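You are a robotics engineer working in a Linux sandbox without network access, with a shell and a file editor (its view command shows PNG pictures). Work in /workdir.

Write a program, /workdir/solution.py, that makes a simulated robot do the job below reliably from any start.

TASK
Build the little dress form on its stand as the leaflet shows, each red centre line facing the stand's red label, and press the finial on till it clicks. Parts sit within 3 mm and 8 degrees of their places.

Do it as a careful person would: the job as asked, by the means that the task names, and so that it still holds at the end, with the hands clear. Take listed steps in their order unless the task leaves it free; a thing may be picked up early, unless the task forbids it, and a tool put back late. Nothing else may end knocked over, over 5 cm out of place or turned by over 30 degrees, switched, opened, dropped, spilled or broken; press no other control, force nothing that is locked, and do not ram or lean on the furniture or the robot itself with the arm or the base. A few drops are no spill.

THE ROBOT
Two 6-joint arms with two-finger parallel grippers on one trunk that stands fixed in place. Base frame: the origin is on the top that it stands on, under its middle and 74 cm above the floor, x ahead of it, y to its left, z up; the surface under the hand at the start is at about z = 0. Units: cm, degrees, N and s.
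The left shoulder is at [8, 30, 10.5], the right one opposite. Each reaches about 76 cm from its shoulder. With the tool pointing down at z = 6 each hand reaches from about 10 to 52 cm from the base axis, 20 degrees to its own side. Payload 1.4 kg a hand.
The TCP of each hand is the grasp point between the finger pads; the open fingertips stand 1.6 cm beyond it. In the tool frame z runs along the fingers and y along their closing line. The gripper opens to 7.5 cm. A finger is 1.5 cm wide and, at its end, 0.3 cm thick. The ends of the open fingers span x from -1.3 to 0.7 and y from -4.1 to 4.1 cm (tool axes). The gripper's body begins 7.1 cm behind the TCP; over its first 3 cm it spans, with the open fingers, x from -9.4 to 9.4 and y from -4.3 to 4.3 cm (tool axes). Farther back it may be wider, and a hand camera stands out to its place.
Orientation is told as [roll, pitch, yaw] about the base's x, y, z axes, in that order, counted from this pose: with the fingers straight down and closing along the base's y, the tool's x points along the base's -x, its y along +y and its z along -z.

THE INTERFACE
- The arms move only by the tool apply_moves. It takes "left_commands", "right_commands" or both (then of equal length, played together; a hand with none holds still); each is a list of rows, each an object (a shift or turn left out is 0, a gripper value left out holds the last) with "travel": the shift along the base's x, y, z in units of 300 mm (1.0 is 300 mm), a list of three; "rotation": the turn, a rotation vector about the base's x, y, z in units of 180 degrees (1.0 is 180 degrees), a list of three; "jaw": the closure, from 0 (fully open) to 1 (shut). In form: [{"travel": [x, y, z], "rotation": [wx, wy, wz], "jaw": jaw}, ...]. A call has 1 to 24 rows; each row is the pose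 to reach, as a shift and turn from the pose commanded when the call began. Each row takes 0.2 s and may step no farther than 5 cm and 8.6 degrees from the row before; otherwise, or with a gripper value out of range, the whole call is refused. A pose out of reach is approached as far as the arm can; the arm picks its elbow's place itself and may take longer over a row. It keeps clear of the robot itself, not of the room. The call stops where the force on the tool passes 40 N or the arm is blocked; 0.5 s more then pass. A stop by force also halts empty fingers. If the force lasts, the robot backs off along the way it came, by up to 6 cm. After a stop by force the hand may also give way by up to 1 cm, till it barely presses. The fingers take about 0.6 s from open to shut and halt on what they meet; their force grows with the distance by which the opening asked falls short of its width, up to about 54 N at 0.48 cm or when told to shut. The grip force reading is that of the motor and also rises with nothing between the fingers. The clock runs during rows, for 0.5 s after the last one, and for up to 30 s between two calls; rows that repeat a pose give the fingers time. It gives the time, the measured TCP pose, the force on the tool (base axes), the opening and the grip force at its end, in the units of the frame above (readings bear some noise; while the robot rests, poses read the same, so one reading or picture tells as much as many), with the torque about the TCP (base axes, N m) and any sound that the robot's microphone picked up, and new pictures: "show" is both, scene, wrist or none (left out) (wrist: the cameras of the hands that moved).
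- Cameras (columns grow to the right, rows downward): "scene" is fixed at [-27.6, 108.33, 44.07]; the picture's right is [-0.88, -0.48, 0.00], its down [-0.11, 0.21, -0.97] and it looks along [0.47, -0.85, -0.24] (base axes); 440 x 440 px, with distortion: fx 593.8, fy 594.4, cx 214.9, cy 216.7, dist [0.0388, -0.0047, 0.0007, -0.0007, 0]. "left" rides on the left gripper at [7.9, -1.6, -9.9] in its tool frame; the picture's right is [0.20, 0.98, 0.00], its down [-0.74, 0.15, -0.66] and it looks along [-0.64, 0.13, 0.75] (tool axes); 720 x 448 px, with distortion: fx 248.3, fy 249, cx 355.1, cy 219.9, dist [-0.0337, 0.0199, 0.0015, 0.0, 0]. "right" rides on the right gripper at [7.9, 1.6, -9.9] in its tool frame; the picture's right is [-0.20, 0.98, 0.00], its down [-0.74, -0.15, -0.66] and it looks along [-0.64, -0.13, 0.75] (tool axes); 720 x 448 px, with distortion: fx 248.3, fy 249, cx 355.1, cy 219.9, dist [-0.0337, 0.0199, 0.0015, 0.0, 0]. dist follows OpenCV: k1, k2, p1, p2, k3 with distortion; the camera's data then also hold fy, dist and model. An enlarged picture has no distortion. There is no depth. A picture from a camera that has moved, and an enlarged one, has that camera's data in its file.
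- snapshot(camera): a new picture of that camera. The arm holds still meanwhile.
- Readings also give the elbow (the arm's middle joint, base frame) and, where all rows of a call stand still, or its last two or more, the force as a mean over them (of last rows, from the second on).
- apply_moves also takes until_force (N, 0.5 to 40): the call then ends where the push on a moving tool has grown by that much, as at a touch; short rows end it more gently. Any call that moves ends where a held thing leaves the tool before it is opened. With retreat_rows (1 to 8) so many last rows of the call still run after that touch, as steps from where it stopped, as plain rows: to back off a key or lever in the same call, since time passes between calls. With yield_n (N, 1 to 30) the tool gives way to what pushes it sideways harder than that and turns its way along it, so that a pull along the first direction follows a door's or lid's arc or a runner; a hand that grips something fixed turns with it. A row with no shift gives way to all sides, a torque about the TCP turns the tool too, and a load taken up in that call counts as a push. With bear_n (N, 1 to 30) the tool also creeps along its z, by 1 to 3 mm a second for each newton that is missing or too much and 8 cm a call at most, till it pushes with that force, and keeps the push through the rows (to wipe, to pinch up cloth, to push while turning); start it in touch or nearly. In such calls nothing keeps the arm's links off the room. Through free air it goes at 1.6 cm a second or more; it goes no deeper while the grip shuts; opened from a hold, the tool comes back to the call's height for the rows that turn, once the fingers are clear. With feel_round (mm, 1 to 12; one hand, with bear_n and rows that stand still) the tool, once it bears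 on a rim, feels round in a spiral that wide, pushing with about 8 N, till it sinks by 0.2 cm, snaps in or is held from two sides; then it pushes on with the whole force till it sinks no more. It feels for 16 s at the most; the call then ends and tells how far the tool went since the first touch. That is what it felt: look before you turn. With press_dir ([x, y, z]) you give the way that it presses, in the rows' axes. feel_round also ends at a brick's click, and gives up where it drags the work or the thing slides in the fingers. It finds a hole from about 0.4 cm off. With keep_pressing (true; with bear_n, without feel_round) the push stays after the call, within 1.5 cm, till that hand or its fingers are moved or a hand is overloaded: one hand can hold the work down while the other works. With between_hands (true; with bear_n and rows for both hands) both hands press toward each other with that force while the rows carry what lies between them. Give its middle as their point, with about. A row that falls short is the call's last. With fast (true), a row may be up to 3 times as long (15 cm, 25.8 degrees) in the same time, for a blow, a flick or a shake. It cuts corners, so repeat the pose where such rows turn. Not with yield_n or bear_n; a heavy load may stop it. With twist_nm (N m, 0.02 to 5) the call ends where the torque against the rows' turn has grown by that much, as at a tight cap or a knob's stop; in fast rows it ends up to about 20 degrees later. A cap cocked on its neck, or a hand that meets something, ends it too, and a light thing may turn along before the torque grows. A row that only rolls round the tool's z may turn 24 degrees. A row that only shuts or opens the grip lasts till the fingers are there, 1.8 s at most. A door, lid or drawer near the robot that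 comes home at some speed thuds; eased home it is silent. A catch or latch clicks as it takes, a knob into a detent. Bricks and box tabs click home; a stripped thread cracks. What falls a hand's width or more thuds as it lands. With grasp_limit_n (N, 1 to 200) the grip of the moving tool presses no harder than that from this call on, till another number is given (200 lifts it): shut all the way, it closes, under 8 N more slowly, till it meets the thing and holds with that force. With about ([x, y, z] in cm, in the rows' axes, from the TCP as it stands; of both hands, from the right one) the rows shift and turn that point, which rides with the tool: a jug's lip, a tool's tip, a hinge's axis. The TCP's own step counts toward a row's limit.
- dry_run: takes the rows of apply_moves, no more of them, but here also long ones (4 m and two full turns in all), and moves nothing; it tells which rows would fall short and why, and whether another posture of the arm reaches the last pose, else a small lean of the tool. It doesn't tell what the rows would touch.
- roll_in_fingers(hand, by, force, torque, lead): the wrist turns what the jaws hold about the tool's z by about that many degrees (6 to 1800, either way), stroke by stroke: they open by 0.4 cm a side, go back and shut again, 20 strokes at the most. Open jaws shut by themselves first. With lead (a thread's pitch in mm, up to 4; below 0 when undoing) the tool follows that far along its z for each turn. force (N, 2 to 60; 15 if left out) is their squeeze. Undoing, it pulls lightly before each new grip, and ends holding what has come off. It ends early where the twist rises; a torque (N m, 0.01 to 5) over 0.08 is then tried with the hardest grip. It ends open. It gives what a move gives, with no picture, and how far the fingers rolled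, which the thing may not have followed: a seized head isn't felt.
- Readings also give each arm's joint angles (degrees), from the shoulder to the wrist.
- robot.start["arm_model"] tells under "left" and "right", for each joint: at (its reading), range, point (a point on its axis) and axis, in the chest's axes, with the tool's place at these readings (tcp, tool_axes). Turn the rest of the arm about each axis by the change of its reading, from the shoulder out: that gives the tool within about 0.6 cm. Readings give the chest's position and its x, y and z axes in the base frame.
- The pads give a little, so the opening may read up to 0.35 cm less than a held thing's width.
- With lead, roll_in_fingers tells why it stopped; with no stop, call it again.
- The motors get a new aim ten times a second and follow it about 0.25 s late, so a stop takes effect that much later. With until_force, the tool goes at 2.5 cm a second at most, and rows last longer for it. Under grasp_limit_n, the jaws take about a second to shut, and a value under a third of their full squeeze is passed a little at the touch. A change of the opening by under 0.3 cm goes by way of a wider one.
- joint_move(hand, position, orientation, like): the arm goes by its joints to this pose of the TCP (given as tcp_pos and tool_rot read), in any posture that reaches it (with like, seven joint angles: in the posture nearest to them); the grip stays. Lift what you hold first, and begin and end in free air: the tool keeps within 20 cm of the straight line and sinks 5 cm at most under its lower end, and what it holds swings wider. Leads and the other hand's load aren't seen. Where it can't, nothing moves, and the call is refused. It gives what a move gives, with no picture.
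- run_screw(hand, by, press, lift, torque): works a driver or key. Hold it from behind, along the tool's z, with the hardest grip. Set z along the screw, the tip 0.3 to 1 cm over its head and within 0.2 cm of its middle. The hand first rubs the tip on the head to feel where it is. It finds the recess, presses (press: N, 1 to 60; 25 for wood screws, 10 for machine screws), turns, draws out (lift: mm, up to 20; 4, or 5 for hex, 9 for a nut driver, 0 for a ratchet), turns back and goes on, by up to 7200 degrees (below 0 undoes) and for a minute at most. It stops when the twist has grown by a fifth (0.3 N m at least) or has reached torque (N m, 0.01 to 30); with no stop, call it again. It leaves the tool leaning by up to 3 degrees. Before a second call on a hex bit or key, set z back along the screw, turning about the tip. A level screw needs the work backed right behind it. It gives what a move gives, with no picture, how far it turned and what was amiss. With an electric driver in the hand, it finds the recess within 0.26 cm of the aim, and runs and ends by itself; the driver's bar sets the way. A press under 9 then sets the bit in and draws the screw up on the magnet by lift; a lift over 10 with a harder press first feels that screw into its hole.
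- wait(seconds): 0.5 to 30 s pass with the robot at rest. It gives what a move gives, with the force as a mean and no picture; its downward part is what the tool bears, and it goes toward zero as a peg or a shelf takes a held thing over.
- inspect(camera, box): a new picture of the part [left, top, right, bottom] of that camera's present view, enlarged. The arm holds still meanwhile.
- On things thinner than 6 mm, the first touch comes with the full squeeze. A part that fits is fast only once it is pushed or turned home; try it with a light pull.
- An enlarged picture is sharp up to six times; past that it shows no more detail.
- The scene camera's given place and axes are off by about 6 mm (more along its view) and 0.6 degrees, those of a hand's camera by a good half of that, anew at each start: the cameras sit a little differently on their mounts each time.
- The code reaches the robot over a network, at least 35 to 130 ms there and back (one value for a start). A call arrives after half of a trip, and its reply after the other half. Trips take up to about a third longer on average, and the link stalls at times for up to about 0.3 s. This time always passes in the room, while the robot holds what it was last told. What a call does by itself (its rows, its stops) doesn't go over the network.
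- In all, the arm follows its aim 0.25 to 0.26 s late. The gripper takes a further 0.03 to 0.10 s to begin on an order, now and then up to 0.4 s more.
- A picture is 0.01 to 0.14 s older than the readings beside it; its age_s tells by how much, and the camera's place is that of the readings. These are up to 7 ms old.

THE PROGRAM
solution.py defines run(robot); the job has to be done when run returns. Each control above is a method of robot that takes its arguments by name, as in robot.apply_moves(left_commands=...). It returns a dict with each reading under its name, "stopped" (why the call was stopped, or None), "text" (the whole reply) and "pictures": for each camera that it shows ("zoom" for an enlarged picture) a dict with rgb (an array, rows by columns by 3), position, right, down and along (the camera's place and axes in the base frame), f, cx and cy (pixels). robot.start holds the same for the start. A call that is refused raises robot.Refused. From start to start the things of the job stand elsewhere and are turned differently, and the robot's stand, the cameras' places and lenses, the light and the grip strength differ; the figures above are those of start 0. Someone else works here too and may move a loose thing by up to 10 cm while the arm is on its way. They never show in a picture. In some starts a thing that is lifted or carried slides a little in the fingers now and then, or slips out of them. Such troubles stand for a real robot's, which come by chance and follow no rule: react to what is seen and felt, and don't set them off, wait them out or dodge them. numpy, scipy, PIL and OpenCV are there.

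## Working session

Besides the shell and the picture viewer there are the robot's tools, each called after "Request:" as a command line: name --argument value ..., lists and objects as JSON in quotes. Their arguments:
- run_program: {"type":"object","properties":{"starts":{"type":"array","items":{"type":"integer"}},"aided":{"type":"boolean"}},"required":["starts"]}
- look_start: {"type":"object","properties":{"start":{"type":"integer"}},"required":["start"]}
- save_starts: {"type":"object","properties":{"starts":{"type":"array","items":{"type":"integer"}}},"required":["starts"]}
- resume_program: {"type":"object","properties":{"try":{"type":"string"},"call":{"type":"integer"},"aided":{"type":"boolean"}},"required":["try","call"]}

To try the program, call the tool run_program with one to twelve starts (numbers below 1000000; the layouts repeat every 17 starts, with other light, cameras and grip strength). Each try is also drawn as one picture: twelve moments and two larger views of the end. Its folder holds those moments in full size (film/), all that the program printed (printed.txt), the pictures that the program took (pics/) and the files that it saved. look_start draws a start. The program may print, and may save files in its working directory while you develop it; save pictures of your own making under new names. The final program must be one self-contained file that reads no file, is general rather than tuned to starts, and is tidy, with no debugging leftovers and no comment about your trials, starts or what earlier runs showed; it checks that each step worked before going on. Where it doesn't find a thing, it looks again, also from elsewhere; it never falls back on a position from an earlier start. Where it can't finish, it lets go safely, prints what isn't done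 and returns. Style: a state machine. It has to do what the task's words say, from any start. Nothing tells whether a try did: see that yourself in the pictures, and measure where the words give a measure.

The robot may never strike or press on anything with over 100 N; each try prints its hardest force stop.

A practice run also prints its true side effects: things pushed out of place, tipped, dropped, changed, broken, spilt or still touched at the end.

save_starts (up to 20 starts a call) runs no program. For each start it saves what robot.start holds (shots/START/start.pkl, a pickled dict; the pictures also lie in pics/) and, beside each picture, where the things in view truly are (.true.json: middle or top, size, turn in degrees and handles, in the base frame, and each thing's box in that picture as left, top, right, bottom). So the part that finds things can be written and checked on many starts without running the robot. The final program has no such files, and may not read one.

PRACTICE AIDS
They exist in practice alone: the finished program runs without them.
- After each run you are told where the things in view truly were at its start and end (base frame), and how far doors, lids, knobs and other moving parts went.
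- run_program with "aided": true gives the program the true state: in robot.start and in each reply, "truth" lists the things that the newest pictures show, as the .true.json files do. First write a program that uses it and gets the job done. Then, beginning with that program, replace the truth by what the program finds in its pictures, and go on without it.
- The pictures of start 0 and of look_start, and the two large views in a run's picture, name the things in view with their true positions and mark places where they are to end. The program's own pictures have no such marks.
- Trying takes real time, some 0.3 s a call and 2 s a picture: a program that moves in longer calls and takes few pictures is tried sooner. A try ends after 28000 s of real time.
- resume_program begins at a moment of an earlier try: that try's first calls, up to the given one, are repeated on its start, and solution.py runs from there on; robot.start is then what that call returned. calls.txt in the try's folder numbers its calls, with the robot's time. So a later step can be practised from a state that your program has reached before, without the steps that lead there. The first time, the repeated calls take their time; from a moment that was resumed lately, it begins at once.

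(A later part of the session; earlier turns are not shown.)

```bash
cd /workdir && cat src/a_geom.py src/b_view.py src/d_parts.py
```

```text
"""Builds the little dress form on its stand.

Lengths are in cm and angles in degrees unless a name says otherwise; a pose is a 4 x 4 matrix.
The readings of the arms are some degrees off, so every hand camera is located on the grid of the
project board, the arms are calibrated from that, and parts are measured by fitting their outlines.
"""
import collections
import copy
import enum
import functools
import itertools

import cv2
import numpy as np
from scipy import ndimage
from scipy.sparse.csgraph import dijkstra
from scipy.spatial import ConvexHull
from scipy.spatial.distance import cdist
from scipy.spatial.transform import Rotation

# ---------------------------------------------------------------- poses

EX, EY, EZ = np.eye(3)
HANDS = ('left', 'right')
SIDE = {'left': 1, 'right': -1}
OTHER = {'left': 'right', 'right': 'left'}
FINGERS_DOWN = np.diag([-1.0, 1.0, -1.0])


def spin(w):
    """Rotation matrix of a rotation vector in radians."""
    return cv2.Rodrigues(np.asarray(w, float))[0]


def spin_vector(R):
    return Rotation.from_matrix(R).as_rotvec()


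def rx(a):
    return spin(np.radians(a) * EX)


def ry(a):
    return spin(np.radians(a) * EY)


def rz(a):
    return spin(np.radians(a) * EZ)


def pose(p=(0, 0, 0), R=None):
    T = np.eye(4)
    T[:3, 3] = p
    if R is not None:
        T[:3, :3] = R
    return T


def inverse(T):
    return pose(-T[:3, :3].T @ T[:3, 3], T[:3, :3].T)


def carry(T, points):
    return np.asarray(points, float) @ T[:3, :3].T + T[:3, 3]


def shifted(T, d):
    return pose(T[:3, 3] + d, T[:3, :3])


def lifted(T, height):
    raised = T.copy()
    raised[..., 2, 3] += height
    return raised


def nudged(T, d):
    """The pose turned about its own origin by d[:3] (radians) and shifted by d[3:], in base axes."""
    return pose(T[:3, 3] + d[3:], spin(d[:3]) @ T[:3, :3])


def difference(A, B):
    """The nudge that takes pose B to pose A."""
    return np.r_[spin_vector(A[:3, :3] @ B[:3, :3].T), A[:3, 3] - B[:3, 3]]


def apart(A, B):
    """Distance and angle between two poses."""
    d = difference(A, B)
    return np.linalg.norm(d[3:]), np.degrees(np.linalg.norm(d[:3]))


def unit(v):
    return v / np.maximum(np.linalg.norm(v, axis=-1, keepdims=True), 1e-12)


def wrap(a):
    return (a + 180) % 360 - 180


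def yaw_of(T):
    return np.degrees(np.arctan2(T[1, 0] - T[0, 1], T[0, 0] + T[1, 1]))


def lean_of(T):
    return np.degrees(np.arccos(np.clip(T[2, 2], -1, 1)))


def aim(heading, tilt):
    """Tool axes: closing line level, fingers swung from straight down towards the heading."""
    return rz(heading) @ ry(-tilt) @ FINGERS_DOWN


def turn_between(a, b):
    axis = np.cross(a, b)
    return spin(unit(axis) * np.arctan2(np.linalg.norm(axis), a @ b))


# ---------------------------------------------------------------- the arms' kinematics

JOINT_LOW = np.array([-148.0, -88, 2, -88, 2, -118])
JOINT_HIGH = np.array([173.0, 118, 175, 88, 178, 118])
UPPER_ARM, FOREARM, FOREARM_KINK, WRIST, HAND, HAND_OFFSET = 26.4, 25.22, 13.76, 7.54, 16.48, 4.4
TURRET = np.array([6.0, 30.0, 10.5])


def forward(hand, q):
    """The tool's pose, and the places of shoulder, elbow, wrist, knuckle and wrist motor."""
    side = SIDE[hand]
    R = rz(-side * q[0])
    fore, tip = np.radians([q[1] + q[2] - FOREARM_KINK, q[1]])
    shoulder = TURRET * [1, side, 1] + 2 * R[:, 0]
    elbow = shoulder + UPPER_ARM * R @ [np.sin(tip), 0, np.cos(tip)]
    wrist = elbow + FOREARM * R @ [np.sin(fore), 0, np.cos(fore)]
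    R = R @ ry(q[1] + q[2] + q[3] - 180)
    knuckle = wrist - WRIST * R[:, 2]
    joints = np.array([shoulder, elbow, wrist, knuckle, knuckle + 5 * R[:, 0]])
    R = R @ rx(side * (q[4] - 90)) @ rz(side * q[5])
    return pose(knuckle - R @ [HAND_OFFSET, 0, HAND], R @ FINGERS_DOWN), joints


def joints_for(hand, T, stretch=0.96):
    """Joint angles for one tool pose or a stack of them; NaN where the arm is too short."""
    side = SIDE[hand]
    W = T[..., :3, 3] - HAND_OFFSET * T[..., :3, 0] - HAND * T[..., :3, 2] - TURRET * [1, side, 1]
    turn = np.arctan2(W[..., 1], W[..., 0])
    c, s = np.cos(turn)[..., None], np.sin(turn)[..., None]
    M = T[..., :3, :3] * np.diag(FINGERS_DOWN)
    out, across, up = c * M[..., 0, :] + s * M[..., 1, :], c * M[..., 1, :] - s * M[..., 0, :], M[..., 2, :]
    pitch = np.arctan2(out[..., 2], up[..., 2])
    r = np.hypot(W[..., 0], W[..., 1]) - 2 + WRIST * np.sin(pitch)
    z = W[..., 2] + WRIST * np.cos(pitch)
    cosine = (r * r + z * z - UPPER_ARM ** 2 - FOREARM ** 2) / (2 * UPPER_ARM * FOREARM)
    bend = np.arccos(np.where(np.abs(cosine) < stretch, np.clip(cosine, -1, 1), np.nan))
    lift = np.arctan2(r, z) - np.arctan2(FOREARM * np.sin(bend), UPPER_ARM + FOREARM * np.cos(bend))
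    q = np.stack([-side * turn, lift, bend, pitch - lift - bend, -side * np.arcsin(np.clip(across[..., 2], -1, 1)),
                  side * np.arctan2(across[..., 0], across[..., 1])], -1)
    return np.degrees(q) + [0, 0, FOREARM_KINK, 180 - FOREARM_KINK, 90, 0]


def joint_room(q):
    """Degrees left to the nearest joint stop."""
    return np.nan_to_num(np.minimum(q - JOINT_LOW, JOINT_HIGH - q).min(-1), nan=-99.0)


class ArmModel:
    """Maps motor readings to the true poses of camera and fingers; learns from located pictures."""
    SPREAD = np.r_[[2.5] * 6, [0.4] * 4, [2.0, 2.0, 0.5], [1.0, 1.0, 2.0], [0.35] * 3, [0.8, 0.8, 1.5]]
    REST = np.array([0.0, 10, 80, 65])
    NOISE = np.r_[np.radians([0.1] * 3), [0.045] * 3]

    def __init__(self, hand, mount):
        self.hand = hand
        self.mount = mount
        self.eye = mount
        self.foot = TURRET * [1, SIDE[hand], 0]
        self.errors = np.zeros(len(self.SPREAD))
        self.covariance = np.diag(self.SPREAD ** 2)
        self.sightings = []

    def camera(self, q, errors=None):
        e = self.errors if errors is None else errors
        bent = q + e[:6]
        bent[1:5] += e[6:10] * np.radians(q[1:5] - np.r_[self.REST[1:], 90])
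        T = forward(self.hand, bent)[0] @ pose(e[16:19], spin(np.radians(e[19:22]))) @ self.mount
        return pose(self.foot + e[10:13], spin(np.radians(e[13:16]))) @ shifted(T, -self.foot)

    def tool(self, q):
        return self.camera(q) @ inverse(self.eye)

    def joints(self, T):
        """Motor angles that truly bring the fingers to T."""
        read = T
        for _ in range(3):
            q = joints_for(self.hand, read)
            if np.isnan(q).any():
                return q
            read = read @ inverse(self.tool(q)) @ T
        return joints_for(self.hand, read)

    def slopes(self, q):
        T = self.camera(q)
        return np.array([difference(self.camera(q, self.errors + step), T)
                         for step in np.eye(len(self.errors)) * 1e-3]).T / 1e-3

    def doubt(self, q):
        """Covariance of the predicted camera pose."""
        J = self.slopes(q)
        return J @ self.covariance @ J.T + np.diag(self.NOISE ** 2)

    def learn(self, q, T, covariance):
        weight = np.linalg.inv(covariance + np.diag(self.NOISE ** 2))
        self.sightings.append([q, T, weight, self.slopes(q)])
        early = len(self.sightings) < 8
        for _ in range(2 if early else 1):
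            H = np.diag(self.SPREAD ** -2.0)
            g = -H @ self.errors
            for sighting in self.sightings:
                if early:
                    sighting[3] = self.slopes(sighting[0])
                at, seen, W, J = sighting
                r = difference(seen, self.camera(at))
                W = W if early else W / max(1, r @ W @ r / 15)
                H += J.T @ W @ J
                g += J.T @ W @ r
            self.covariance = np.linalg.inv(H)
            self.errors = self.errors + self.covariance @ g

    def rebase(self, T):
        """Takes what was learnt over into a frame that differs a little by T."""
        self.errors[10:13] = carry(T, self.foot + self.errors[10:13]) - self.foot
        self.errors[15] += yaw_of(T)
        for sighting in self.sightings:
            sighting[1] = T @ sighting[1]


# ---------------------------------------------------------------- pictures and the board's grid

BOARD_TOP = 0.6
BOARD_HALF = np.array([19.0, 34.0])
GRID = 2.0


class Lens:
    """One picture with its projection."""

    def __init__(self, picture):
        self.rgb = picture['rgb']
        self.f = np.array([picture['f'], picture.get('fy', picture['f'])])
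        self.centre = np.array([picture['cx'], picture['cy']])
        self.distortion = picture.get('dist')
        self.size = np.array(self.rgb.shape[1::-1])
        self.blurred = {}

    def pixels(self, C):
        xy = C[..., :2] / np.maximum(C[..., 2:], 1e-3)
        if self.distortion is not None:
            k1, k2, p1, p2, k3 = self.distortion
            x, y = xy[..., 0], xy[..., 1]
            r2 = np.minimum(x * x + y * y, 3.5)
            g = 1 + r2 * (k1 + r2 * (k2 + r2 * k3))
            xy = xy * g[..., None] + np.stack([2 * p1 * x * y + p2 * (r2 + 2 * np.minimum(x * x, 4)),
                                               p1 * (r2 + 2 * np.minimum(y * y, 4)) + 2 * p2 * x * y], -1)
        return xy * self.f + self.centre

    def rays(self, uv):
        C = np.c_[(uv - self.centre) / self.f, np.ones(len(uv))]
        if self.distortion is not None:
            for _ in range(7):
                C[:, :2] += 0.85 * (uv - self.pixels(C)) / self.f
        return C

    def shows(self, uv, border=2):
        return ((uv >= border) & (uv <= self.size - 1 - border)).all(-1)

    def tones(self, sigma):
        """The smoothed logarithm of the colours."""
        if sigma not in self.blurred:
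            if len(self.blurred) > 2:
                self.blurred.clear()
            self.blurred[sigma] = np.log(cv2.GaussianBlur(self.rgb.astype('f4'), (0, 0), sigma) + 12)
        return self.blurred[sigma]


def stated_pose(picture):
    u, _, v = np.linalg.svd(np.c_[picture['right'], picture['down'], picture['along']])
    return pose(picture['position'], u @ v)


def sample(image, uv):
    flat = uv.reshape(-1, 1, 2).astype('f4')
    pieces = [cv2.remap(image, flat[i:i + 30000], None, cv2.INTER_LINEAR, borderMode=cv2.BORDER_REPLICATE)
              for i in range(0, len(flat), 30000)]
    return np.concatenate(pieces or [np.zeros(0)]).reshape(uv.shape[:-1] + image.shape[2:])


def blueness(lens):
    tones = lens.tones(1.0)
    return tones[..., 2] - tones[..., 0]


def crest_points(lens, strength, angle, where):
    """Rays through the crest of a response, and normals of the planes that hold its lines."""
    y, x = np.nonzero(where)
    uv = np.c_[x, y].astype(float)
    n = np.c_[np.cos(angle[y, x]), np.sin(angle[y, x])]
    middle, before, after = strength[y, x], sample(strength, uv - n), sample(strength, uv + n)
    crest = (middle >= before) & (middle > after)
    offset = np.clip(0.5 * (before - after) / np.minimum(before + after - 2 * middle, -1e-9), -0.6, 0.6)
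    uv, n = (uv + n * offset[:, None])[crest], n[crest]
    C = lens.rays(uv)
    return C, unit(np.cross(C, lens.rays(uv + n[:, ::-1] * [-1, 1])))


def board_marks(lens):
    """Points on the grid's lines and on the border of the blue."""
    blue = cv2.erode((blueness(lens) > 0.2).astype('u1'), np.ones((7, 7), 'u1'))
    inside = blue > 0
    if inside.sum() < 500:
        return None
    rgb = lens.rgb.astype('f4')
    grey = cv2.GaussianBlur(np.log(rgb[..., 0] + rgb[..., 1] + 10), (0, 0), 1.0)
    xx, yy, xy = (cv2.Sobel(grey, cv2.CV_32F, *order) / 4 for order in ((2, 0), (0, 2), (1, 1)))
    spread = np.hypot((xx - yy) / 2, xy)
    ridge = spread - (xx + yy) / 2
    weight = np.maximum(ridge, 0) * inside
    a, b, m = (cv2.GaussianBlur(part * weight, (0, 0), 2.5) for part in ((yy - xx) / 2, -xy, spread))
    least = max(0.004, 3 * np.median(np.abs(xx + yy)[inside]))
    lines = crest_points(lens, ridge, np.arctan2(b, a) / 2, inside & (ridge > least) & (np.hypot(a, b) > 0.6 * m))
    red = cv2.GaussianBlur(rgb[..., 0], (0, 0), 0.9)
    gx, gy = cv2.Sobel(red, cv2.CV_32F, 1, 0) / 8, cv2.Sobel(red, cv2.CV_32F, 0, 1) / 8
    angle = np.arctan2(cv2.GaussianBlur(2 * gx * gy, (0, 0), 2), cv2.GaussianBlur(gx * gx - gy * gy, (0, 0), 2)) / 2
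    steep = np.hypot(gx, gy)
    border = (cv2.dilate(blue, np.ones((11, 11), 'u1')) > 0) & ~inside & (steep > 5)
    return lines, crest_points(lens, steep, angle, border)


def ground_points(C, T, z=BOARD_TOP):
    D = C @ T[:3, :3].T
    return T[:3, 3] + D * ((z - T[2, 3]) / np.minimum(D[:, 2], -1e-3))[:, None]


class GridFit:
    """Locates a camera on the board's grid; poses here are in the board's own frame."""
    CORNER = GRID - BOARD_HALF

    def __init__(self, lens, marks, guess, slack):
        (C, N), self.border = marks
        keep = (np.abs(ground_points(C, guess)[:, :2]) < BOARD_HALF + slack).all(1)
        along = np.abs(N @ guess[:3, :3].T)[:, :2]
        keep &= along.min(1) < 0.25
        self.C, self.axis = C[keep], along[keep].argmax(1)
        self.rows = np.arange(len(self.C))
        self.f = lens.f[0]
        self.guess = guess

    def misses(self, T):
        """Pixels from each mark to the nearest grid line, and their slopes."""
        corner = self.CORNER[self.axis]
        line = corner + GRID * np.round((ground_points(self.C, T)[self.rows, self.axis] - corner) / GRID)
        to_line = np.zeros((len(line), 3))
        to_line[self.rows, self.axis] = line - T[self.axis, 3]
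        to_line[:, 2] = BOARD_TOP - T[2, 3]
        direction = np.eye(3)[1 - self.axis]
        M, D = np.cross(to_line, direction), self.C @ T[:3, :3].T
        scale = self.f / np.linalg.norm((M @ T[:3, :3])[:, :2], axis=1)
        return (M * D).sum(1) * scale, np.c_[np.cross(D, M), np.cross(D, direction)] * scale[:, None]

    def refine(self, T, widths=(2.5, 2, 1.5, 1, 1, 0.7, 0.5, 0.5, 0.5)):
        for width in widths:
            e, J = self.misses(T)
            w = 1 / (1 + (e / width) ** 2) ** 2
            H = (J.T * w) @ J + np.diag([10, 10, 10, 0.1, 0.1, 0.1])
            T = nudged(T, -np.linalg.solve(H, (J.T * w) @ e))
        return T, np.linalg.inv(H), np.mean(np.abs(e) < 0.6)

    def search(self, turn, rise, count=4):
        """Poses near the guess under which the marks fall into step with the grid."""
        thin = slice(None, None, max(1, len(self.C) // 500))
        C, axis = self.C[thin], self.axis[thin]
        heights = self.guess[2, 3] - BOARD_TOP + np.arange(-rise, rise + 0.01, 0.2)
        angles = np.radians(np.arange(-turn, turn + 0.01, 1.0))
        found = []
        for w in itertools.product(angles, repeat=3):
            if np.linalg.norm(w) > np.radians(turn) + 1e-6:
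                continue
            R = spin(w) @ self.guess[:3, :3]
            D = C @ R.T
            slope = (D[np.arange(len(D)), axis] / np.maximum(-D[:, 2], 0.01)).astype('f4')
            phase = (2 * np.pi / GRID * heights).astype('f4')[:, None] * slope
            groups = np.c_[axis == 0, axis == 1].astype('f4')
            sums = np.cos(phase) @ groups + 1j * (np.sin(phase) @ groups)
            best = np.abs(sums).sum(1).argmax()
            xy = self.CORNER - np.angle(sums[best]) * GRID / (2 * np.pi)
            found.append((np.abs(sums[best]).sum(), pose([*xy, heights[best] + BOARD_TOP], R)))
        return [T for _, T in sorted(found, key=lambda item: -item[0])[:count]]

    def pick_square(self, T, doubt):
        """Settles by how many squares the pose is off, from the board's border and the guess; None if unsure."""
        T = shifted(T, np.r_[GRID * np.round((self.guess[:2, 3] - T[:2, 3]) / GRID), 0])
        rays, normals = self.border
        edge, marks = ground_points(rays, T), ground_points(self.C, T)[np.abs(self.misses(T)[0]) < 0.6]
        steps = GRID * np.arange(-5, 6)
        for a in (0, 1):
            on_line = edge[np.abs(normals @ T[1 - a, :3]) < 0.06, a]
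            votes = [(np.abs(np.abs(on_line + s) - BOARD_HALF[a]) < 0.7).sum()
                     - (np.abs(marks[:, a] + s) > BOARD_HALF[a] - GRID + 0.3).sum()
                     - 6 * (T[a, 3] + s - self.guess[a, 3]) ** 2 / doubt[3 + a, 3 + a] for s in steps]
            if max(votes) - sorted(votes)[-2] < 25:
                return None
            T[a, 3] += steps[np.argmax(votes)]
        return T


def locate_on_board(lens, guess, doubt, board):
    """The camera's true pose and its covariance, or None where the grid doesn't show well enough."""
    marks = board_marks(lens)
    if marks is None:
        return None
    axes = np.kron(np.eye(2), board[:3, :3])
    doubt = axes.T @ doubt @ axes
    turn = np.degrees(np.sqrt(np.diag(doubt)[:3].max()))
    grid = GridFit(lens, marks, inverse(board) @ guess, 1 + 2 * turn)
    if len(grid.C) < 200 or min((grid.axis == 0).sum(), (grid.axis == 1).sum()) < 40:
        return None
    T, covariance, share = grid.refine(grid.guess)
    if share < 0.8:
        starts = grid.search(int(np.clip(np.ceil(2.5 * turn), 2, 10)), np.clip(2 * turn, 0.6, 2.4))
        T, covariance, share = max((grid.refine(start) for start in starts), key=lambda fit: fit[2])
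    T = grid.pick_square(T, doubt) if share >= 0.8 else None
    if T is None:
        return None
    covariance = covariance * 0.6
    off = difference(T, grid.guess)
    if off @ np.linalg.solve(doubt + covariance, off) > 400:
        return None
    return board @ T, axes @ covariance @ axes.T


# ---------------------------------------------------------------- the kit's parts
# A part's frame has its origin in the middle of its foot, x across its width and its front towards -y.

def turned(rows, paint, rims=(True, True)):
    return Loft([(z, r, r, r) for z, r in rows], paint, rims=rims)


def section(rows, band, tenon, socket, solids=(), lines=()):
    """A cloth section with its red centre line, its black tape, the tenon on top and the socket below."""
    body = Loft(rows, CLOTH, 2.43)
    marks = [Wires([body.front_line()], (0.095, 0.03, 0), RED), Wires([body.girth(band) * [1.005, 1.008, 1]], (0, 0, 0.085), BLACK),
             opening(*socket, 0, -1, CLOTH)]
    return Shape([body, box(*tenon, rows[-1][0], rows[-1][0] + 1.17, WOOD), *solids], marks + list(lines))


def neck_shape():
    body = Loft([(z, a, b, b) for z, a, b in
                 [(0, 1.65, 1.43), (0.29, 1.5, 1.4), (0.72, 1.42, 1.37), (1.45, 1.33, 1.33), (2.41, 1.31, 1.31)]], CLOTH)
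    pin = turned([(2.41, 0.3), (3.71, 0.3), (3.87, 0.18)], METAL, (False, True))
    return Shape([body, pin], [Wires([body.front_line()], (0.095, 0.03, 0), RED), opening(0.725, 0.475, 0, -1, CLOTH)])


def arm_shape():
    body = Loft([(z, a, b, b, x) for z, a, b, x in
                 [(0, 1.06, 1.15, 0.11), (2, 1.11, 1.22, 0.045), (3.5, 1.13, 1.275, 0), (5, 1.13, 1.335, -0.02),
                  (6, 1.13, 1.36, -0.05), (6.5, 1.03, 1.275, -0.17), (6.9, 0.81, 1.06, -0.33), (7.1, 0.54, 0.67, -0.5),
                  (7.2, 0.24, 0.25, -0.5)]], CLOTH, rims=(True, False))
    return Shape([body, box(0.465, 0.495, 5.84, 6.06, METAL, -1.365), box(0.13, 0.485, 4.63, 5.84, METAL, -1.7)])


def cage_shape():
    around = np.linspace(0, 2 * np.pi, 17)
    low, high = (np.c_[4.1 * np.cos(around), 2.55 * np.sin(around), np.full(17, z)] for z in (0.23, 2.8))
    wires = [Wires([low, high], 0.14, SHINY), Wires([(low[i], high[i]) for i in range(0, 16, 2)], 0.11, METAL),
             Wires([([0, 0, 2.78], high[i]) for i in range(0, 16, 4)], 0.13, SHINY)]
    holes = [opening(0.525, 0.525, 2.95, 1, METAL), opening(0.525, 0.525, 2.26, -1, METAL)]
    return Shape([box(1.105, 1.105, 2.26, 2.95, METAL)], wires + holes,
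                 bulk=[Loft([(0.05, 4.25, 2.7, 2.7), (2.95, 4.25, 2.7, 2.7)], METAL)])


SHAPES = {
    'stand': Shape([Loft([(0, 5.8, 4.62, 4.62), (0.73, 5.8, 4.65, 4.65), (1.3, 5.28, 4.08, 4.08)], DARK, 2.95, (True, False)),
                    box(0.985, 0.985, 1.3, 3.95, DARK)],
                   [opening(0.52, 0.52, 3.95, 1, DARK), box(2.26, 0.74, 1.31, 1.32, RED, 0, -3.21).edges[0]]),
    'holder': Shape([box(2, 2, 0, 2.17, WOOD)], [opening(0.6, 0.6, 2.17, 1, WOOD)]),
    'pole': Shape([box(0.473, 0.473, 0, 6.3, METAL), box(0.89, 0.89, 6.3, 6.78, METAL), box(0.473, 0.473, 6.78, 9.6, METAL)]),
    'cage': cage_shape(),
    'hip': section([(0, 4.31, 2.67, 2.75), (0.56, 4.43, 2.72, 2.88), (1.13, 4.49, 2.73, 2.98), (2.25, 4.49, 2.69, 3.04),
                    (2.81, 4.48, 2.67, 3.06), (3.38, 4.43, 2.62, 3.03), (3.94, 4.3, 2.57, 2.88), (4.5, 4.13, 2.53, 2.71),
                    (5.06, 3.9, 2.47, 2.53), (5.63, 3.66, 2.39, 2.36)], 2.21, (1.18, 0.575), (0.525, 0.525)),
    'waist': section([(0, 3.66, 2.39, 2.36), (0.55, 3.46, 2.33, 2.23), (1.06, 3.26, 2.26, 2.11), (1.61, 3.17, 2.22, 2.06),
                      (2.16, 3.21, 2.26, 2.09), (2.67, 3.3, 2.33, 2.15), (3.22, 3.41, 2.42, 2.21)],
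                     1.61, (1.18, 0.575), (1.225, 0.625)),
    'bust': section([(0, 3.41, 2.41, 2.21), (0.73, 3.59, 2.7, 2.3), (1.45, 3.78, 3.0, 2.38), (2.03, 3.88, 3.23, 2.45),
                     (2.61, 3.99, 3.36, 2.49), (3.19, 4.1, 3.31, 2.51), (3.77, 4.2, 3.03, 2.51), (4.35, 4.26, 2.77, 2.5),
                     (4.93, 4.31, 2.43, 2.39), (5.44, 4.34, 2.15, 2.27), (5.95, 4.02, 1.89, 2.05), (6.38, 3.36, 1.68, 1.81),
                     (6.82, 2.32, 1.5, 1.56), (7.25, 1.58, 1.38, 1.39)], 2.72, (0.67, 0.43), (1.225, 0.625),
                    [box(0.42, 0.793, 4.06, 5.205, METAL, x) for x in (-4.68, 4.68)],
                    [opening(0.192, 0.55, 5.205, 1, METAL, x) for x in (-4.67, 4.67)]),
    'arm': arm_shape(),
    'neck': neck_shape(),
    'plate': Shape([turned([(0, 1.505), (0.8, 1.505)], METAL)], [bore(0.415, 0, -1, METAL), bore(0.415, 0.8, 1, METAL)]),
    'finial': Shape([turned([(0, 0.9), (0.8, 0.905), (1.1, 0.65), (1.52, 1.06), (1.68, 1.16), (2.42, 1.145), (2.62, 0.99),
                             (3.02, 0.25)], WOOD, (True, False))], [bore(0.41, 0, -1, WOOD)]),
}

# Height, back edge, and the inner and outer face of a finger, in the tool's frame.
FINGER = [(1.6, -0.55, 0.0, 0.27), (-0.7, -2.6, 0.06, 0.69), (-3.3, -5.0, 0.25, 1.69), (-5.2, -9.8, 0.3, 2.6), (-6.4, -9.8, 0.3, 2.6)]
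FINGER_FRONT = 0.6


def finger_blocks(gap, levels, swell=0.0):
    def drawn(P):
        return (np.abs(P[:, 2:] - [level[0] for level in FINGER[1:]]) > 0.01).all(1)
    return [Block([(x, side * (gap / 2 + y), z + swell) for z, back, inner, outer in pair
                   for x in (back - swell, FINGER_FRONT + swell) for y in (inner - swell, outer + swell)], BLACK, drawn)
            for side in (-1, 1) for pair in zip(levels, levels[1:])]


@functools.lru_cache(maxsize=200)
def gripper_shape(hand, gap, swell=0.0, camera=True):
    body = [box(5.7, 5.4, -8.8, -6.2, BLACK, -4.2), box(4.2, 3.2, -12.5, -8.8, BLACK, -5.4), box(3.2, 3.2, -18, -12.5, BLACK, -4.4)]
    stalk = [box(5.7, 1.5, -13, -8.5, BLACK, 4.4, -1.6 * SIDE[hand])] if camera else []
    return Shape(finger_blocks(gap, FINGER, swell) + body + stalk)
```

```bash
cd /workdir && cat src/g_rig.py src/h_plan.py
```

```text
# ---------------------------------------------------------------- driving the robot

FULL_GAP = 7.5
BOARD_BLUE = 0.46


class Trouble(Exception):
    """A step didn't work out."""


def parked(hand):
    return pose([22, SIDE[hand] * 47, 24], aim(SIDE[hand] * 20, 30))


def between(A, B, step):
    """Poses along the straight line from A to B."""
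    distance, angle = apart(B, A)
    count = int(max(distance / step, angle / (2.4 * step))) + 1
    return [nudged(A, difference(B, A) * i / count) for i in range(count + 1)]


class Arm:
    """One arm with its hand and camera. Poses given to it are true poses, not motor readings."""

    def __init__(self, rig, hand):
        self.rig, self.hand, self.room = rig, hand, rig.room
        self.model = ArmModel(hand, inverse(self.reading) @ stated_pose(rig.robot.start['pictures'][hand]))
        self.load = None
        self.grey = 0.0
        self.anchor = None

    @property
    def other(self):
        return self.rig.arms[OTHER[self.hand]]

    @property
    def reading(self):
        turn = Rotation.from_euler('xyz', self.rig.readings[self.hand + '_tool_rot'], degrees=True)
        return pose(self.rig.readings[self.hand + '_tcp_pos'], turn.as_matrix() @ FINGERS_DOWN)

    @property
    def motors(self):
        return joints_for(self.hand, self.reading, 9)

    @property
    def gap(self):
        return self.rig.readings[self.hand + '_finger_gap']

    @property
    def force(self):
        return np.array(self.rig.readings[self.hand + '_force'])

    @property
    def tool(self):
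        return self.model.tool(self.motors)

    def carried(self):
        return self.load.moved(self.tool @ self.load.pose)

    def has_dropped(self):
        return self.load is not None and self.gap < 0.3

    def posture(self, T):
        return Posture(self.hand, joints_for(self.hand, T, 9), self.gap, self.load)

    def can_reach(self, T, spare=3.0):
        return joint_room(joints_for(self.hand, T)) > -6 and joint_room(self.model.joints(T)) > spare

    def reading_for(self, T):
        q = self.model.joints(T)
        if np.isnan(q).any():
            raise Trouble('a pose is out of reach')
        return forward(self.hand, q)[0]

    def call(self, rows, **options):
        reply = self.rig.note(self.rig.robot.apply_moves(**{self.hand + '_commands': rows}, **options))
        return reply.get('stopped')

    def play(self, poses, **options):
        """Runs the motors through the poses, the first being the present one; tells why it stopped short."""
        for first in range(0, len(poses) - 1, 24):
            steps = [difference(T, poses[first]) for T in poses[first + 1:first + 25]]
            rows = [{'travel': (d[3:] / 30).tolist(), 'rotation': (d[:3] / np.pi).tolist()} for d in steps]
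            stopped = self.call(rows, **options)
            if stopped:
                return stopped
        return None

    def slide(self, T, step=1.5, **options):
        return self.play(between(self.reading, self.reading_for(T), step), **options)

    def settle(self, T, tolerance, **options):
        """Closes in on a nearby pose until the readings agree with it."""
        for _ in range(3):
            distance, angle = apart(self.tool, T)
            if distance < tolerance and angle < 8 * tolerance or self.slide(T, 0.5, **options) or self.force[2] > 8:
                return

    def raise_by(self, height):
        if height > 0.2 and self.can_reach(lifted(self.tool, height), 0):
            self.slide(lifted(self.tool, height), 0.6)

    def follow(self, waypoints):
        """Goes along joint waypoints at an even pace, with a soft start and end."""
        fine = [forward(self.hand, a + (b - a) * t)[0] for a, b in zip(waypoints, waypoints[1:])
                for t in np.linspace(0, 1, int(np.abs(b - a).max() / 0.7) + 2)[1:]]
        steps = [apart(a, b) for a, b in zip(fine, fine[1:])]
        length = np.cumsum([0] + [max(distance, angle / 1.9) for distance, angle in steps])
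        pace, marks = 2.6 if self.load else 3.3, [0.0]
        while marks[-1] < length[-1]:
            marks.append(marks[-1] + min(pace, 0.8 + 0.6 * marks[-1], 0.6 + 0.4 * (length[-1] - marks[-1])))
        poses = [self.reading]
        for i in np.minimum(np.searchsorted(length, marks[1:] or [0]), len(fine) - 1):
            poses += between(poses[-1], self.reading_for(fine[i]), 3.5)[1:]
        return self.play(poses)

    def travel(self, T, effort=3):
        """Goes round everything to the pose; False where there is no way."""
        self.rig.update_room()
        start, goal = joints_for(self.hand, self.tool, 9), joints_for(self.hand, T)
        waypoints = self.room.route(self.hand, start, goal, self.gap, self.load, effort)
        if waypoints is None:
            return False
        stopped = self.follow(waypoints)
        if stopped or apart(self.tool, T)[0] > 2.5:
            raise Trouble(f'the {self.hand} arm was held up on its way ({stopped})')
        return True

    def climb(self):
        """Goes up over all loose parts."""
        return self.travel(forward(self.hand, cruising(self.hand, joints_for(self.hand, self.tool, 9), self.gap, self.load))[0], 1)

    def open_to(self, gap, **options):
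        self.call([{'jaw': float(np.clip(1 - gap / FULL_GAP, 0, 1))}] * 3, **options)

    def screen(self, own):
        return Thing('gripper', gripper_shape(self.hand, round(self.gap, 1), 0.12, not own), self.tool)

    def shot_of(self, lens, at, doubt):
        links = [arm.posture(arm.tool).balls for arm in (self, self.other)]
        screens = [self.other.screen(False), Balls(np.concatenate([MAST, links[0][:9], links[1]]))]
        shot = Shot(lens, at, doubt, self.screen(True).moved(inverse(self.model.eye)), screens, self.grey)
        shot.motors = self.motors
        return shot

    def find_fingers(self, lens):
        """Measures where the camera truly sits, from the outline of the fingers."""
        fingers = Thing('fingers', Shape(finger_blocks(self.gap, FINGER[:3])), np.eye(4), spread(0.01, 0.001))
        shot = Shot(lens, self.model.mount, spread(0.35, 0.35))
        fit([fingers], [shot], reaches=(1.2, 0.6, 0.3, 0.15))
        if support(fingers, [shot])[0] > 0.45:
            self.model.eye = shot.pose
            return True
        return False

    def snapshot(self, picture=None):
        """A whole picture, which is also the anchor for enlarged ones."""
        picture = picture or self.rig.note(self.rig.robot.snapshot(camera=self.hand))['pictures'][self.hand]
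        shot = self.shot_of(Lens(picture), self.model.camera(self.motors), self.model.doubt(self.motors))
        if self.room.board is not None:
            self.locate(shot)
        self.anchor = copy.copy(shot)
        return shot

    def locate(self, shot):
        """Places the camera of a whole picture; where that shows the grid, it also improves the calibration."""
        at, doubt = self.model.camera(shot.motors), self.model.doubt(shot.motors)
        located = locate_on_board(shot.lens, at, doubt, self.room.board)
        if located:
            self.model.learn(shot.motors, *located)
            gain = doubt @ np.linalg.inv(doubt + located[1])
            at, doubt = nudged(at, gain @ difference(located[0], at)), doubt - gain @ doubt + spread(0.03, 0.01)
            blue = blueness(shot.lens)
            self.grey += (BOARD_BLUE - np.median(blue[blue > 0.2]) - self.grey) / len(self.model.sightings)
        shot.pose, shot.doubt, shot.grey, shot.located = at, doubt, self.grey, bool(located)

    def camera(self):
        """The camera's present pose and its covariance, carried on from the last picture where that is near."""
        q, anchor = self.motors, self.anchor
        away = np.abs(q - anchor.motors).max()
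        if away > 8:
            return self.model.camera(q), self.model.doubt(q)
        return (nudged(self.model.camera(q), difference(anchor.pose, self.model.camera(anchor.motors))),
                anchor.doubt + spread(min(0.1, 0.3 * away), min(0.045, 0.15 * away)))

    def error_in(self, shot):
        """What takes a pose as this camera's picture has it to the pose as the arm's readings would have it."""
        return self.tool @ self.model.eye @ inverse(shot.pose)

    def zoom(self, points):
        """An enlarged picture that takes in the points."""
        lens = self.anchor.lens
        uv = np.clip(lens.pixels(carry(inverse(self.camera()[0]), points)), 0, lens.size)
        half = lens.size / 2 * np.clip(((uv.max(0) - uv.min(0) + 16) / lens.size).max(), 1 / 6, 0.9)
        centre = np.clip((uv.max(0) + uv.min(0)) / 2, half, lens.size - half)
        corners = [int(v) for v in (*(centre - half), *(centre + half))]
        picture = self.rig.note(self.rig.robot.inspect(camera=self.hand, box=corners))['pictures']['zoom']
        return self.shot_of(Lens(picture), *self.camera())


class Rig:
    """The robot with its latest readings."""

    def __init__(self, robot):
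        self.robot = robot
        self.readings = dict(robot.start)
        self.heard = ''
        self.room = Room()
        self.arms = {hand: Arm(self, hand) for hand in HANDS}

    @property
    def holder(self):
        return next((arm for arm in self.arms.values() if arm.load), None)

    def note(self, reply):
        self.readings.update(reply)
        self.heard += f" {reply.get('heard') or ''}".rstrip()
        if any(arm.has_dropped() for arm in self.arms.values()):
            raise Trouble('the part has left the fingers')
        return reply

    def pause(self, seconds=0.5):
        self.note(self.robot.wait(seconds=seconds))

    def update_room(self):
        for hand, arm in self.arms.items():
            self.room.arms[hand] = arm.posture(arm.tool)

    def park(self, arm):
        """Takes an empty hand out of the way, if need be after the other one."""
        def go(mover):
            return mover.load or apart(mover.tool, parked(mover.hand))[0] < 3 or mover.travel(parked(mover.hand))

        if not (go(arm) or go(arm.other) and go(arm)):
            raise Trouble(f'the {arm.hand} arm finds no way out')

    def recentre(self, shots):
        """Moves the board, and all that was measured on it, so that the fingers are on the whole where they are read."""
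        pairs = [(arm.model.tool(q), forward(arm.hand, q)[0]) for arm in self.arms.values() for q, *_ in arm.model.sightings]
        true, read = (np.array(poses)[:, :2, 3] @ [1, 1j] for poses in zip(*pairs))
        turn = np.angle(np.vdot(true - true.mean(), read - read.mean()))
        shift = read.mean() - true.mean() * np.exp(1j * turn)
        T = pose([shift.real, shift.imag, 0], spin(turn * EZ))
        self.room.board = T @ self.room.board
        for arm in self.arms.values():
            arm.model.rebase(T)
        for shot in [*shots, *(arm.anchor for arm in self.arms.values())]:
            shot.pose = T @ shot.pose

# ---------------------------------------------------------------- the leaflet's steps

SQUARE, ROUND = range(0, 360, 90), range(0, 360, 15)


class Joint:
    """How a part sits on another: its seat there, the height over the seat at which it enters, and its mouth."""

    def __init__(self, base, seat, entry, mouth=(0, 0, 0), turns=(0,)):
        self.base, self.seat, self.entry = base, seat, entry
        self.mouth, self.turns = np.array(mouth, float), turns
        self.hover = entry + 1.8 + (mouth[2] if mouth[0] == 0 else 0)

    def seats(self, base):
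        return [base @ self.seat @ pose(R=rz(turn)) for turn in self.turns]

    def nearest_turn(self, base, at):
        turn = yaw_of(inverse(base @ self.seat) @ at)
        return turn if self.turns is ROUND else min(self.turns, key=lambda option: abs(wrap(option - turn)))

    def nearest_seat(self, base, at):
        return base @ self.seat @ pose(R=rz(self.nearest_turn(base, at)))

    def facing_front(self, base, at):
        """The same pose of a symmetric part, told with its front towards the front of the form."""
        return at @ pose(R=rz(-self.nearest_turn(base, at)))

    def offset(self, base, at):
        """How far the mouth is off sideways and over its seat, and by what angle the part is off."""
        seat = self.nearest_seat(base, at)
        miss = carry(inverse(seat) @ at, self.mouth) - self.mouth
        return np.hypot(*miss[:2]), miss[2], apart(at, seat)[1]


STEPS = {
    'pole': Joint('stand', pose([0, 0, 1.39]), 2.56, turns=SQUARE),
    'cage': Joint('pole', pose([0, 0, 4.6]), 2.76, (0, 0, 2.26), (0, 180)),
    'hip': Joint('pole', pose([0, 0, 7.58]), 2.03),
    'waist': Joint('hip', pose([0, 0, 5.63]), 1.18),
    'bust': Joint('waist', pose([0, 0, 3.22]), 1.18),
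    'first arm': Joint('bust', pose([6.37, 0, -0.63]), 1.17, (-1.7, 0, 4.63)),
    'second arm': Joint('bust', pose([-6.37, 0, -0.63], rz(180)), 1.17, (-1.7, 0, 4.63)),
    'neck': Joint('bust', pose([0, 0, 7.25]), 1.18),
    'plate': Joint('neck', pose([0, 0, 2.41]), 1.47, turns=ROUND),
    'finial': Joint('neck', pose([0, 0, 3.21]), 0.67, turns=ROUND),
}


def kind_of(name):
    return name.split()[-1]


# ---------------------------------------------------------------- choosing grips and viewpoints

# Where the fingers may take a part: from which height up to which, and the headings in the part's frame.
HOLDS = {
    'pole': (7.2, 9.5, SQUARE), 'cage': (1.5, 2.95, (0, 180)), 'hip': (5.74, 6.78, SQUARE), 'waist': (3.35, 4.39, SQUARE),
    'bust': (7.33, 8.4, SQUARE), 'arm': (3.2, 5.4, (0, 155, 167, 180, 193, 205)), 'neck': (0.9, 2.4, ROUND),
    'plate': (0.1, 0.8, ROUND), 'finial': (1.2, 2.6, ROUND),
}
AWKWARD_HEADINGS = {'arm': ROUND, 'cage': [end + turn for end in (0, 180) for turn in (-36, -24, -12, 0, 12, 24, 36)]}
PAD = np.array([(x, 0, z) for z in np.arange(1.6, -3, -0.1) for x in np.arange(FINGER_FRONT, -0.56 - 0.9 * (1.6 - z), -0.115)])
FORM_ZONE = 14.5


def width_in(shape, grip):
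    """The width of what lies between the pads, and its middle along the closing line."""
    x, y, z = carry(inverse(grip), shape.skin).T
    across = y[(x < FINGER_FRONT + 0.1) & (z < 1.6) & (x > -0.65 - 0.9 * (1.6 - z))]
    return (np.ptp(across), (across.max() + across.min()) / 2) if len(across) else (0.0, 0.0)


@functools.cache
def grips(kind, awkward):
    """Tool poses in the part's frame that hold it, with the part's width there and what speaks against each."""
    low, high, headings = HOLDS[kind]
    reach = 0.45 if kind == 'arm' or awkward and kind == 'pole' else 0.7 if awkward and kind != 'cage' else np.inf
    found = []
    for heading in AWKWARD_HEADINGS.get(kind, headings) if awkward else headings:
        for tilt in range(-45, 91, 5) if awkward else range(-10, 61, 5):
            touch = PAD @ aim(0, tilt).T
            lowest = touch[:, 2].min()
            ahead = touch[touch[:, 2] < lowest + high - low, 0]
            at = pose(rz(heading) @ [-max(ahead.mean(), ahead.max() - reach), 0, low - lowest], aim(heading, tilt))
            askew = (kind in AWKWARD_HEADINGS) * min(3, (wrap(2 * heading) / (70 if awkward and kind == 'arm' else 30)) ** 2)
            for T in [at] + [at @ pose(R=rz(180))] * (tilt > 60):
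                width, middle = width_in(SHAPES[kind], T)
                if width < FULL_GAP - 0.7:
                    found.append((T @ pose(middle * EY), width, abs(tilt - 10) / 40 + askew))
    return [np.array(column) for column in zip(*found)]


def opening_for(width):
    return min(FULL_GAP, width + (2.2 if width < 4 else 1.3))


def is_lying(at):
    return lean_of(at) > 25


def rise_over(kind, at):
    """How far the hand goes up over a part that rests at that pose."""
    skin = SHAPES[kind].skin
    return max(3.5, np.ptp(skin @ at[2, :3]) + 1.2 if is_lying(at) else skin[:, 2].max() - HOLDS[kind][0] + 1.7)


def strain(arm, poses):
    """A rough cost of working at each of the poses; infinite where they are out of reach."""
    q = joints_for(arm.hand, poses) - arm.model.errors[:6]
    spare = joint_room(q)
    cost = np.maximum(0, 12 - spare) / 6 + np.maximum(0, 50 - q[..., 2]) / 20 + np.abs(q[..., 4] - 90) / 90
    return np.where(spare > 2, cost, np.inf)


def crowding(arm, poses, tower):
    """A rough cost of working close to the mast or to the half-built form, or of reaching past them."""
    foot = TURRET[:2] * [1, SIDE[arm.hand]]
    tip, camera, knuckle = ((poses @ point)[..., :2] for point in ([0, 0, 0, 1], [9, 0, -11, 1], [-HAND_OFFSET, 0, -HAND, 1]))
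    points = np.stack([tip, camera] + [foot + (knuckle - foot) * t for t in (0.55, 0.7, 0.85, 1, 1.1)])
    to_mast, to_tower = (np.linalg.norm(points - place, axis=-1).min(0) for place in (0, tower[:2]))
    return np.maximum(0, 12 - to_mast) / 3 + np.maximum(0, 15 - to_tower) * np.clip((tower[2] - 7) / 30, 0, 0.5)


def is_grounded(poses):
    """Whether fingertips or camera would be under the table, or the fingers would close up and down."""
    corners = np.array([[0, 0, 1.6, 1], [10, 0, -8.5, 1], [-9.8, 0, -6.2, 1]])
    return ((poses[..., 2, :] @ corners.T).min(-1) < 0) | (np.abs(poses[..., 2, 1]) > 0.37)


class Leg:
    """One pick and place."""

    def __init__(self, arm, grip, width, goal, final):
        self.arm, self.grip, self.width, self.goal, self.final = arm, grip, width, goal, final


class Planner:
    def __init__(self, rig):
        self.rig, self.room = rig, rig.room
        self.parked = {hand: Posture(hand, joints_for(hand, parked(hand)), FULL_GAP) for hand in HANDS}
        self.shunned = []

    def is_clear(self, arm, T, gap, margin=WORK_MARGIN, other=None, **details):
        """Whether the arm reaches a pose with room to spare; the other arm is taken as parked unless it is given."""
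        other = other or self.parked[OTHER[arm.hand]]
        return arm.can_reach(T) and self.room.clearance(arm.hand, joints_for(arm.hand, T), gap, other=other, **details) > margin

    def can_handle(self, arm, part, T, width, rise):
        """Whether the hand, open or shut on the part, can go straight up and down over the pose."""
        return (all(self.is_clear(arm, lifted(T, h), opening_for(width), ignore=[part]) for h in (0, rise / 2, rise))
                and all(self.is_clear(arm, lifted(T, h), width, 0.1 + 0.1 * h, ignore=[part]) for h in (0, 0.9, 1.8)))

    def shun(self, arm, T):
        """Has later plans avoid working at that pose."""
        self.shunned.append((arm, T))

    def next_leg(self, part, joint, seats, detour, keep_off):
        """The best way to a seat, or at the extra cost of a detour, to a place on the board that leads there."""
        spots, tower = self.free_spots(part, keep_off), seats[0][:3, 3]
        turns = [rz(yaw) for yaw in range(0, 360, 20)]
        stops = [pose(spot, turn) for spot in spots for turn in (turns[:1] if part.kind == 'plate' else turns)]
        for choices in self.choices(part):
            leg = self.first_leg(part, choices, seats, joint.hover, stops, detour, tower)
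            if leg:
                return leg
        if is_lying(part.pose):
            rests = np.concatenate([resting(self.room, part.kind, turn @ part.pose[:3, :3], spots) for turn in turns])
            leg = self.first_leg(part, choices, stops, rise_over(part.kind, np.eye(4)), rests, 0, tower)
            if leg:
                leg.final = False
        return leg

    def choices(self, part):
        """The sets of grips to try one after the other: the usual ones, then also the awkward ones; or the present hold."""
        usual, holder = grips(part.kind, False), self.rig.holder
        if holder:
            extra = [inverse(holder.load.pose)[None], [holder.gap], [0]]
        else:
            extra = [column[~is_grounded(part.pose @ grips(part.kind, True)[0])] for column in grips(part.kind, True)]
        widened = [np.concatenate(pair) for pair in zip(usual, extra)]
        return [widened] if holder or is_lying(part.pose) else [usual, widened]

    def first_leg(self, part, choices, goals, hover, stops, detour, tower):
        """The first leg of the cheapest way to one of the goals, straight or by one of the stops."""
        (poses, widths, dislike), holder = choices, self.rig.holder
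        arms, places, first_stop = list(self.rig.arms.values()), np.array([part.pose, *goals, *stops]), 1 + len(goals)
        rises = [hover if 0 < i < first_stop else rise_over(part.kind, at) for i, at in enumerate(places)]
        costs = np.zeros((len(places), 2, len(poses)), 'f4')
        for (i, at), (a, arm) in itertools.product(enumerate(places), enumerate(arms)):
            work = at @ poses
            effort = np.where(is_grounded(work), np.inf, np.maximum(strain(arm, work), strain(arm, lifted(work, rises[i]))))
            costs[i, a] = 2 * effort + dislike if i and at[2, 3] > 1 else effort + crowding(arm, work, tower) + dislike / 2
            for T in (T for shunner, T in self.shunned if shunner is arm):
                costs[i, a] += 5 * ((np.abs(work - T)[:, :3] / [0.25, 0.25, 0.25, 2.5]).max((1, 2)) < 1)
        if holder:
            costs[0] = np.inf
            costs[0, arms.index(holder), -1] = 0

        @functools.cache
        def works(i, a, g):
            return i == 0 and holder or self.can_handle(arms[a], part, places[i] @ poses[g], widths[g], rises[i])

        def best(table):
            return np.unravel_index(table.argmin(), table.shape)

        for _ in range(1500):
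            placing, resting_costs = costs[1:first_stop].min(0), costs[first_stop:]
            staged = np.r_[(resting_costs + costs[0]).min((1, 2)) + (resting_costs + placing).min((1, 2)), np.inf]
            direct = (costs[0] + placing).min() if detour > -np.inf else np.inf
            if min(direct, staged.min()) == np.inf:
                break
            stop = 0 if direct < np.inf and direct - detour <= staged.min() else first_stop + staged.argmin()
            last = best(costs[stop] + placing)
            visits = [(1 + costs[(slice(1, first_stop), *last)].argmin(), *last), (stop, *last)]
            if stop:
                visits += [(i, *best(costs[0] + costs[stop])) for i in (stop, 0)]
            blocked = next((visit for visit in visits[::-1] if not works(*visit)), None)
            if blocked is None:
                goal, a, g = visits[-2]
                return Leg(arms[a], poses[g], widths[g], places[goal], not stop)
            costs[blocked] = np.inf
        return None

    def free_spots(self, part, keep_off):
        """Places on the board with room round them, well away from the given ones."""
        spots = carry(self.room.board, [(x, y, BOARD_TOP) for x in np.arange(-14, 13, 5.0) for y in np.arange(-30, 31, 5.0)])
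        spots = spots[cdist(spots[:, :2], np.array(keep_off)[:, :2]).min(1) > FORM_ZONE + 1]
        reach = part.shape.radius if is_lying(part.pose) else np.linalg.norm(part.shape.skin[:, :2], axis=1).max()
        points = np.concatenate([carry(thing.pose, thing.shape.skin[::4]) for thing in self.room.things if thing is not part])
        room = np.minimum(cdist(spots[:, :2], points[:, :2]).min(1), self.room.inside_board(spots) + 3) - reach
        return spots[room >= np.clip(np.sort(room)[-15], 1.5, 4.5)]

    @staticmethod
    def views_of(arm, target, distances, tilts=(5, 20, 35, 50, 65), angles=(28, 12)):
        """Tool poses from which the camera has the target in the free part of its picture."""
        turns = np.array([aim(heading, tilt) for heading in range(-180, 180, 15) for tilt in tilts])
        poses = []
        for distance, angle in itertools.product(distances, np.radians(angles)):
            seen = carry(arm.model.eye, distance * np.array([0, -np.sin(angle), np.cos(angle)]))
            T = np.tile(np.eye(4), (len(turns), 1, 1))
            T[:, :3, :3], T[:, :3, 3] = turns, target - turns @ seen
            poses.append(T)
        return np.concatenate(poses)

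    def viewpoints(self, arm, points, works, subjects):
        """Poses from which the arm sees the points well, across the view of the other, which works at the given poses."""
        target, holder = points.mean(0), arm.other
        poses = self.views_of(arm, target, (19, 22, 26, 31, 38))
        rays = (poses @ arm.model.eye)[:, :3, 3] - target
        cost = strain(arm, poses) / 2 + np.linalg.norm(rays, axis=1) / 10
        cost += np.abs(np.degrees(np.arcsin(unit(rays)[:, 2])) - 15) / 25
        cost += np.maximum(0, np.nan_to_num(joints_for(arm.hand, poses)[:, 0]) - 55) / 20
        cost += 4 * (unit(rays[:, :2]) @ unit((carry(works[0], holder.model.eye[:3, 3]) - target)[:2])) ** 2
        screens = [thing for thing in self.room.things if thing not in subjects] + [holder.screen(False).moved(works[0])]
        others, found = [holder.posture(T) for T in works], []
        for i in np.argsort(cost)[:600]:
            if np.isinf(cost[i]) or sum(total < cost[i] for total, _ in found) >= 6:
                break
            if all(self.is_clear(arm, poses[i], arm.gap, margin, other, above=OVER_PARTS - 1)
                   for other, margin in zip(others, (TRAVEL_MARGIN + 0.4, 1.0, 1.0))):
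                shot = Shot(arm.anchor.lens, poses[i] @ arm.model.eye, None, screens=[arm.screen(True).moved(poses[i])])
                found.append((cost[i] + 8 * (1 - shot.sees(points, screens).mean()), i))
        return [poses[i] for _, i in sorted(found)[:6]]
```

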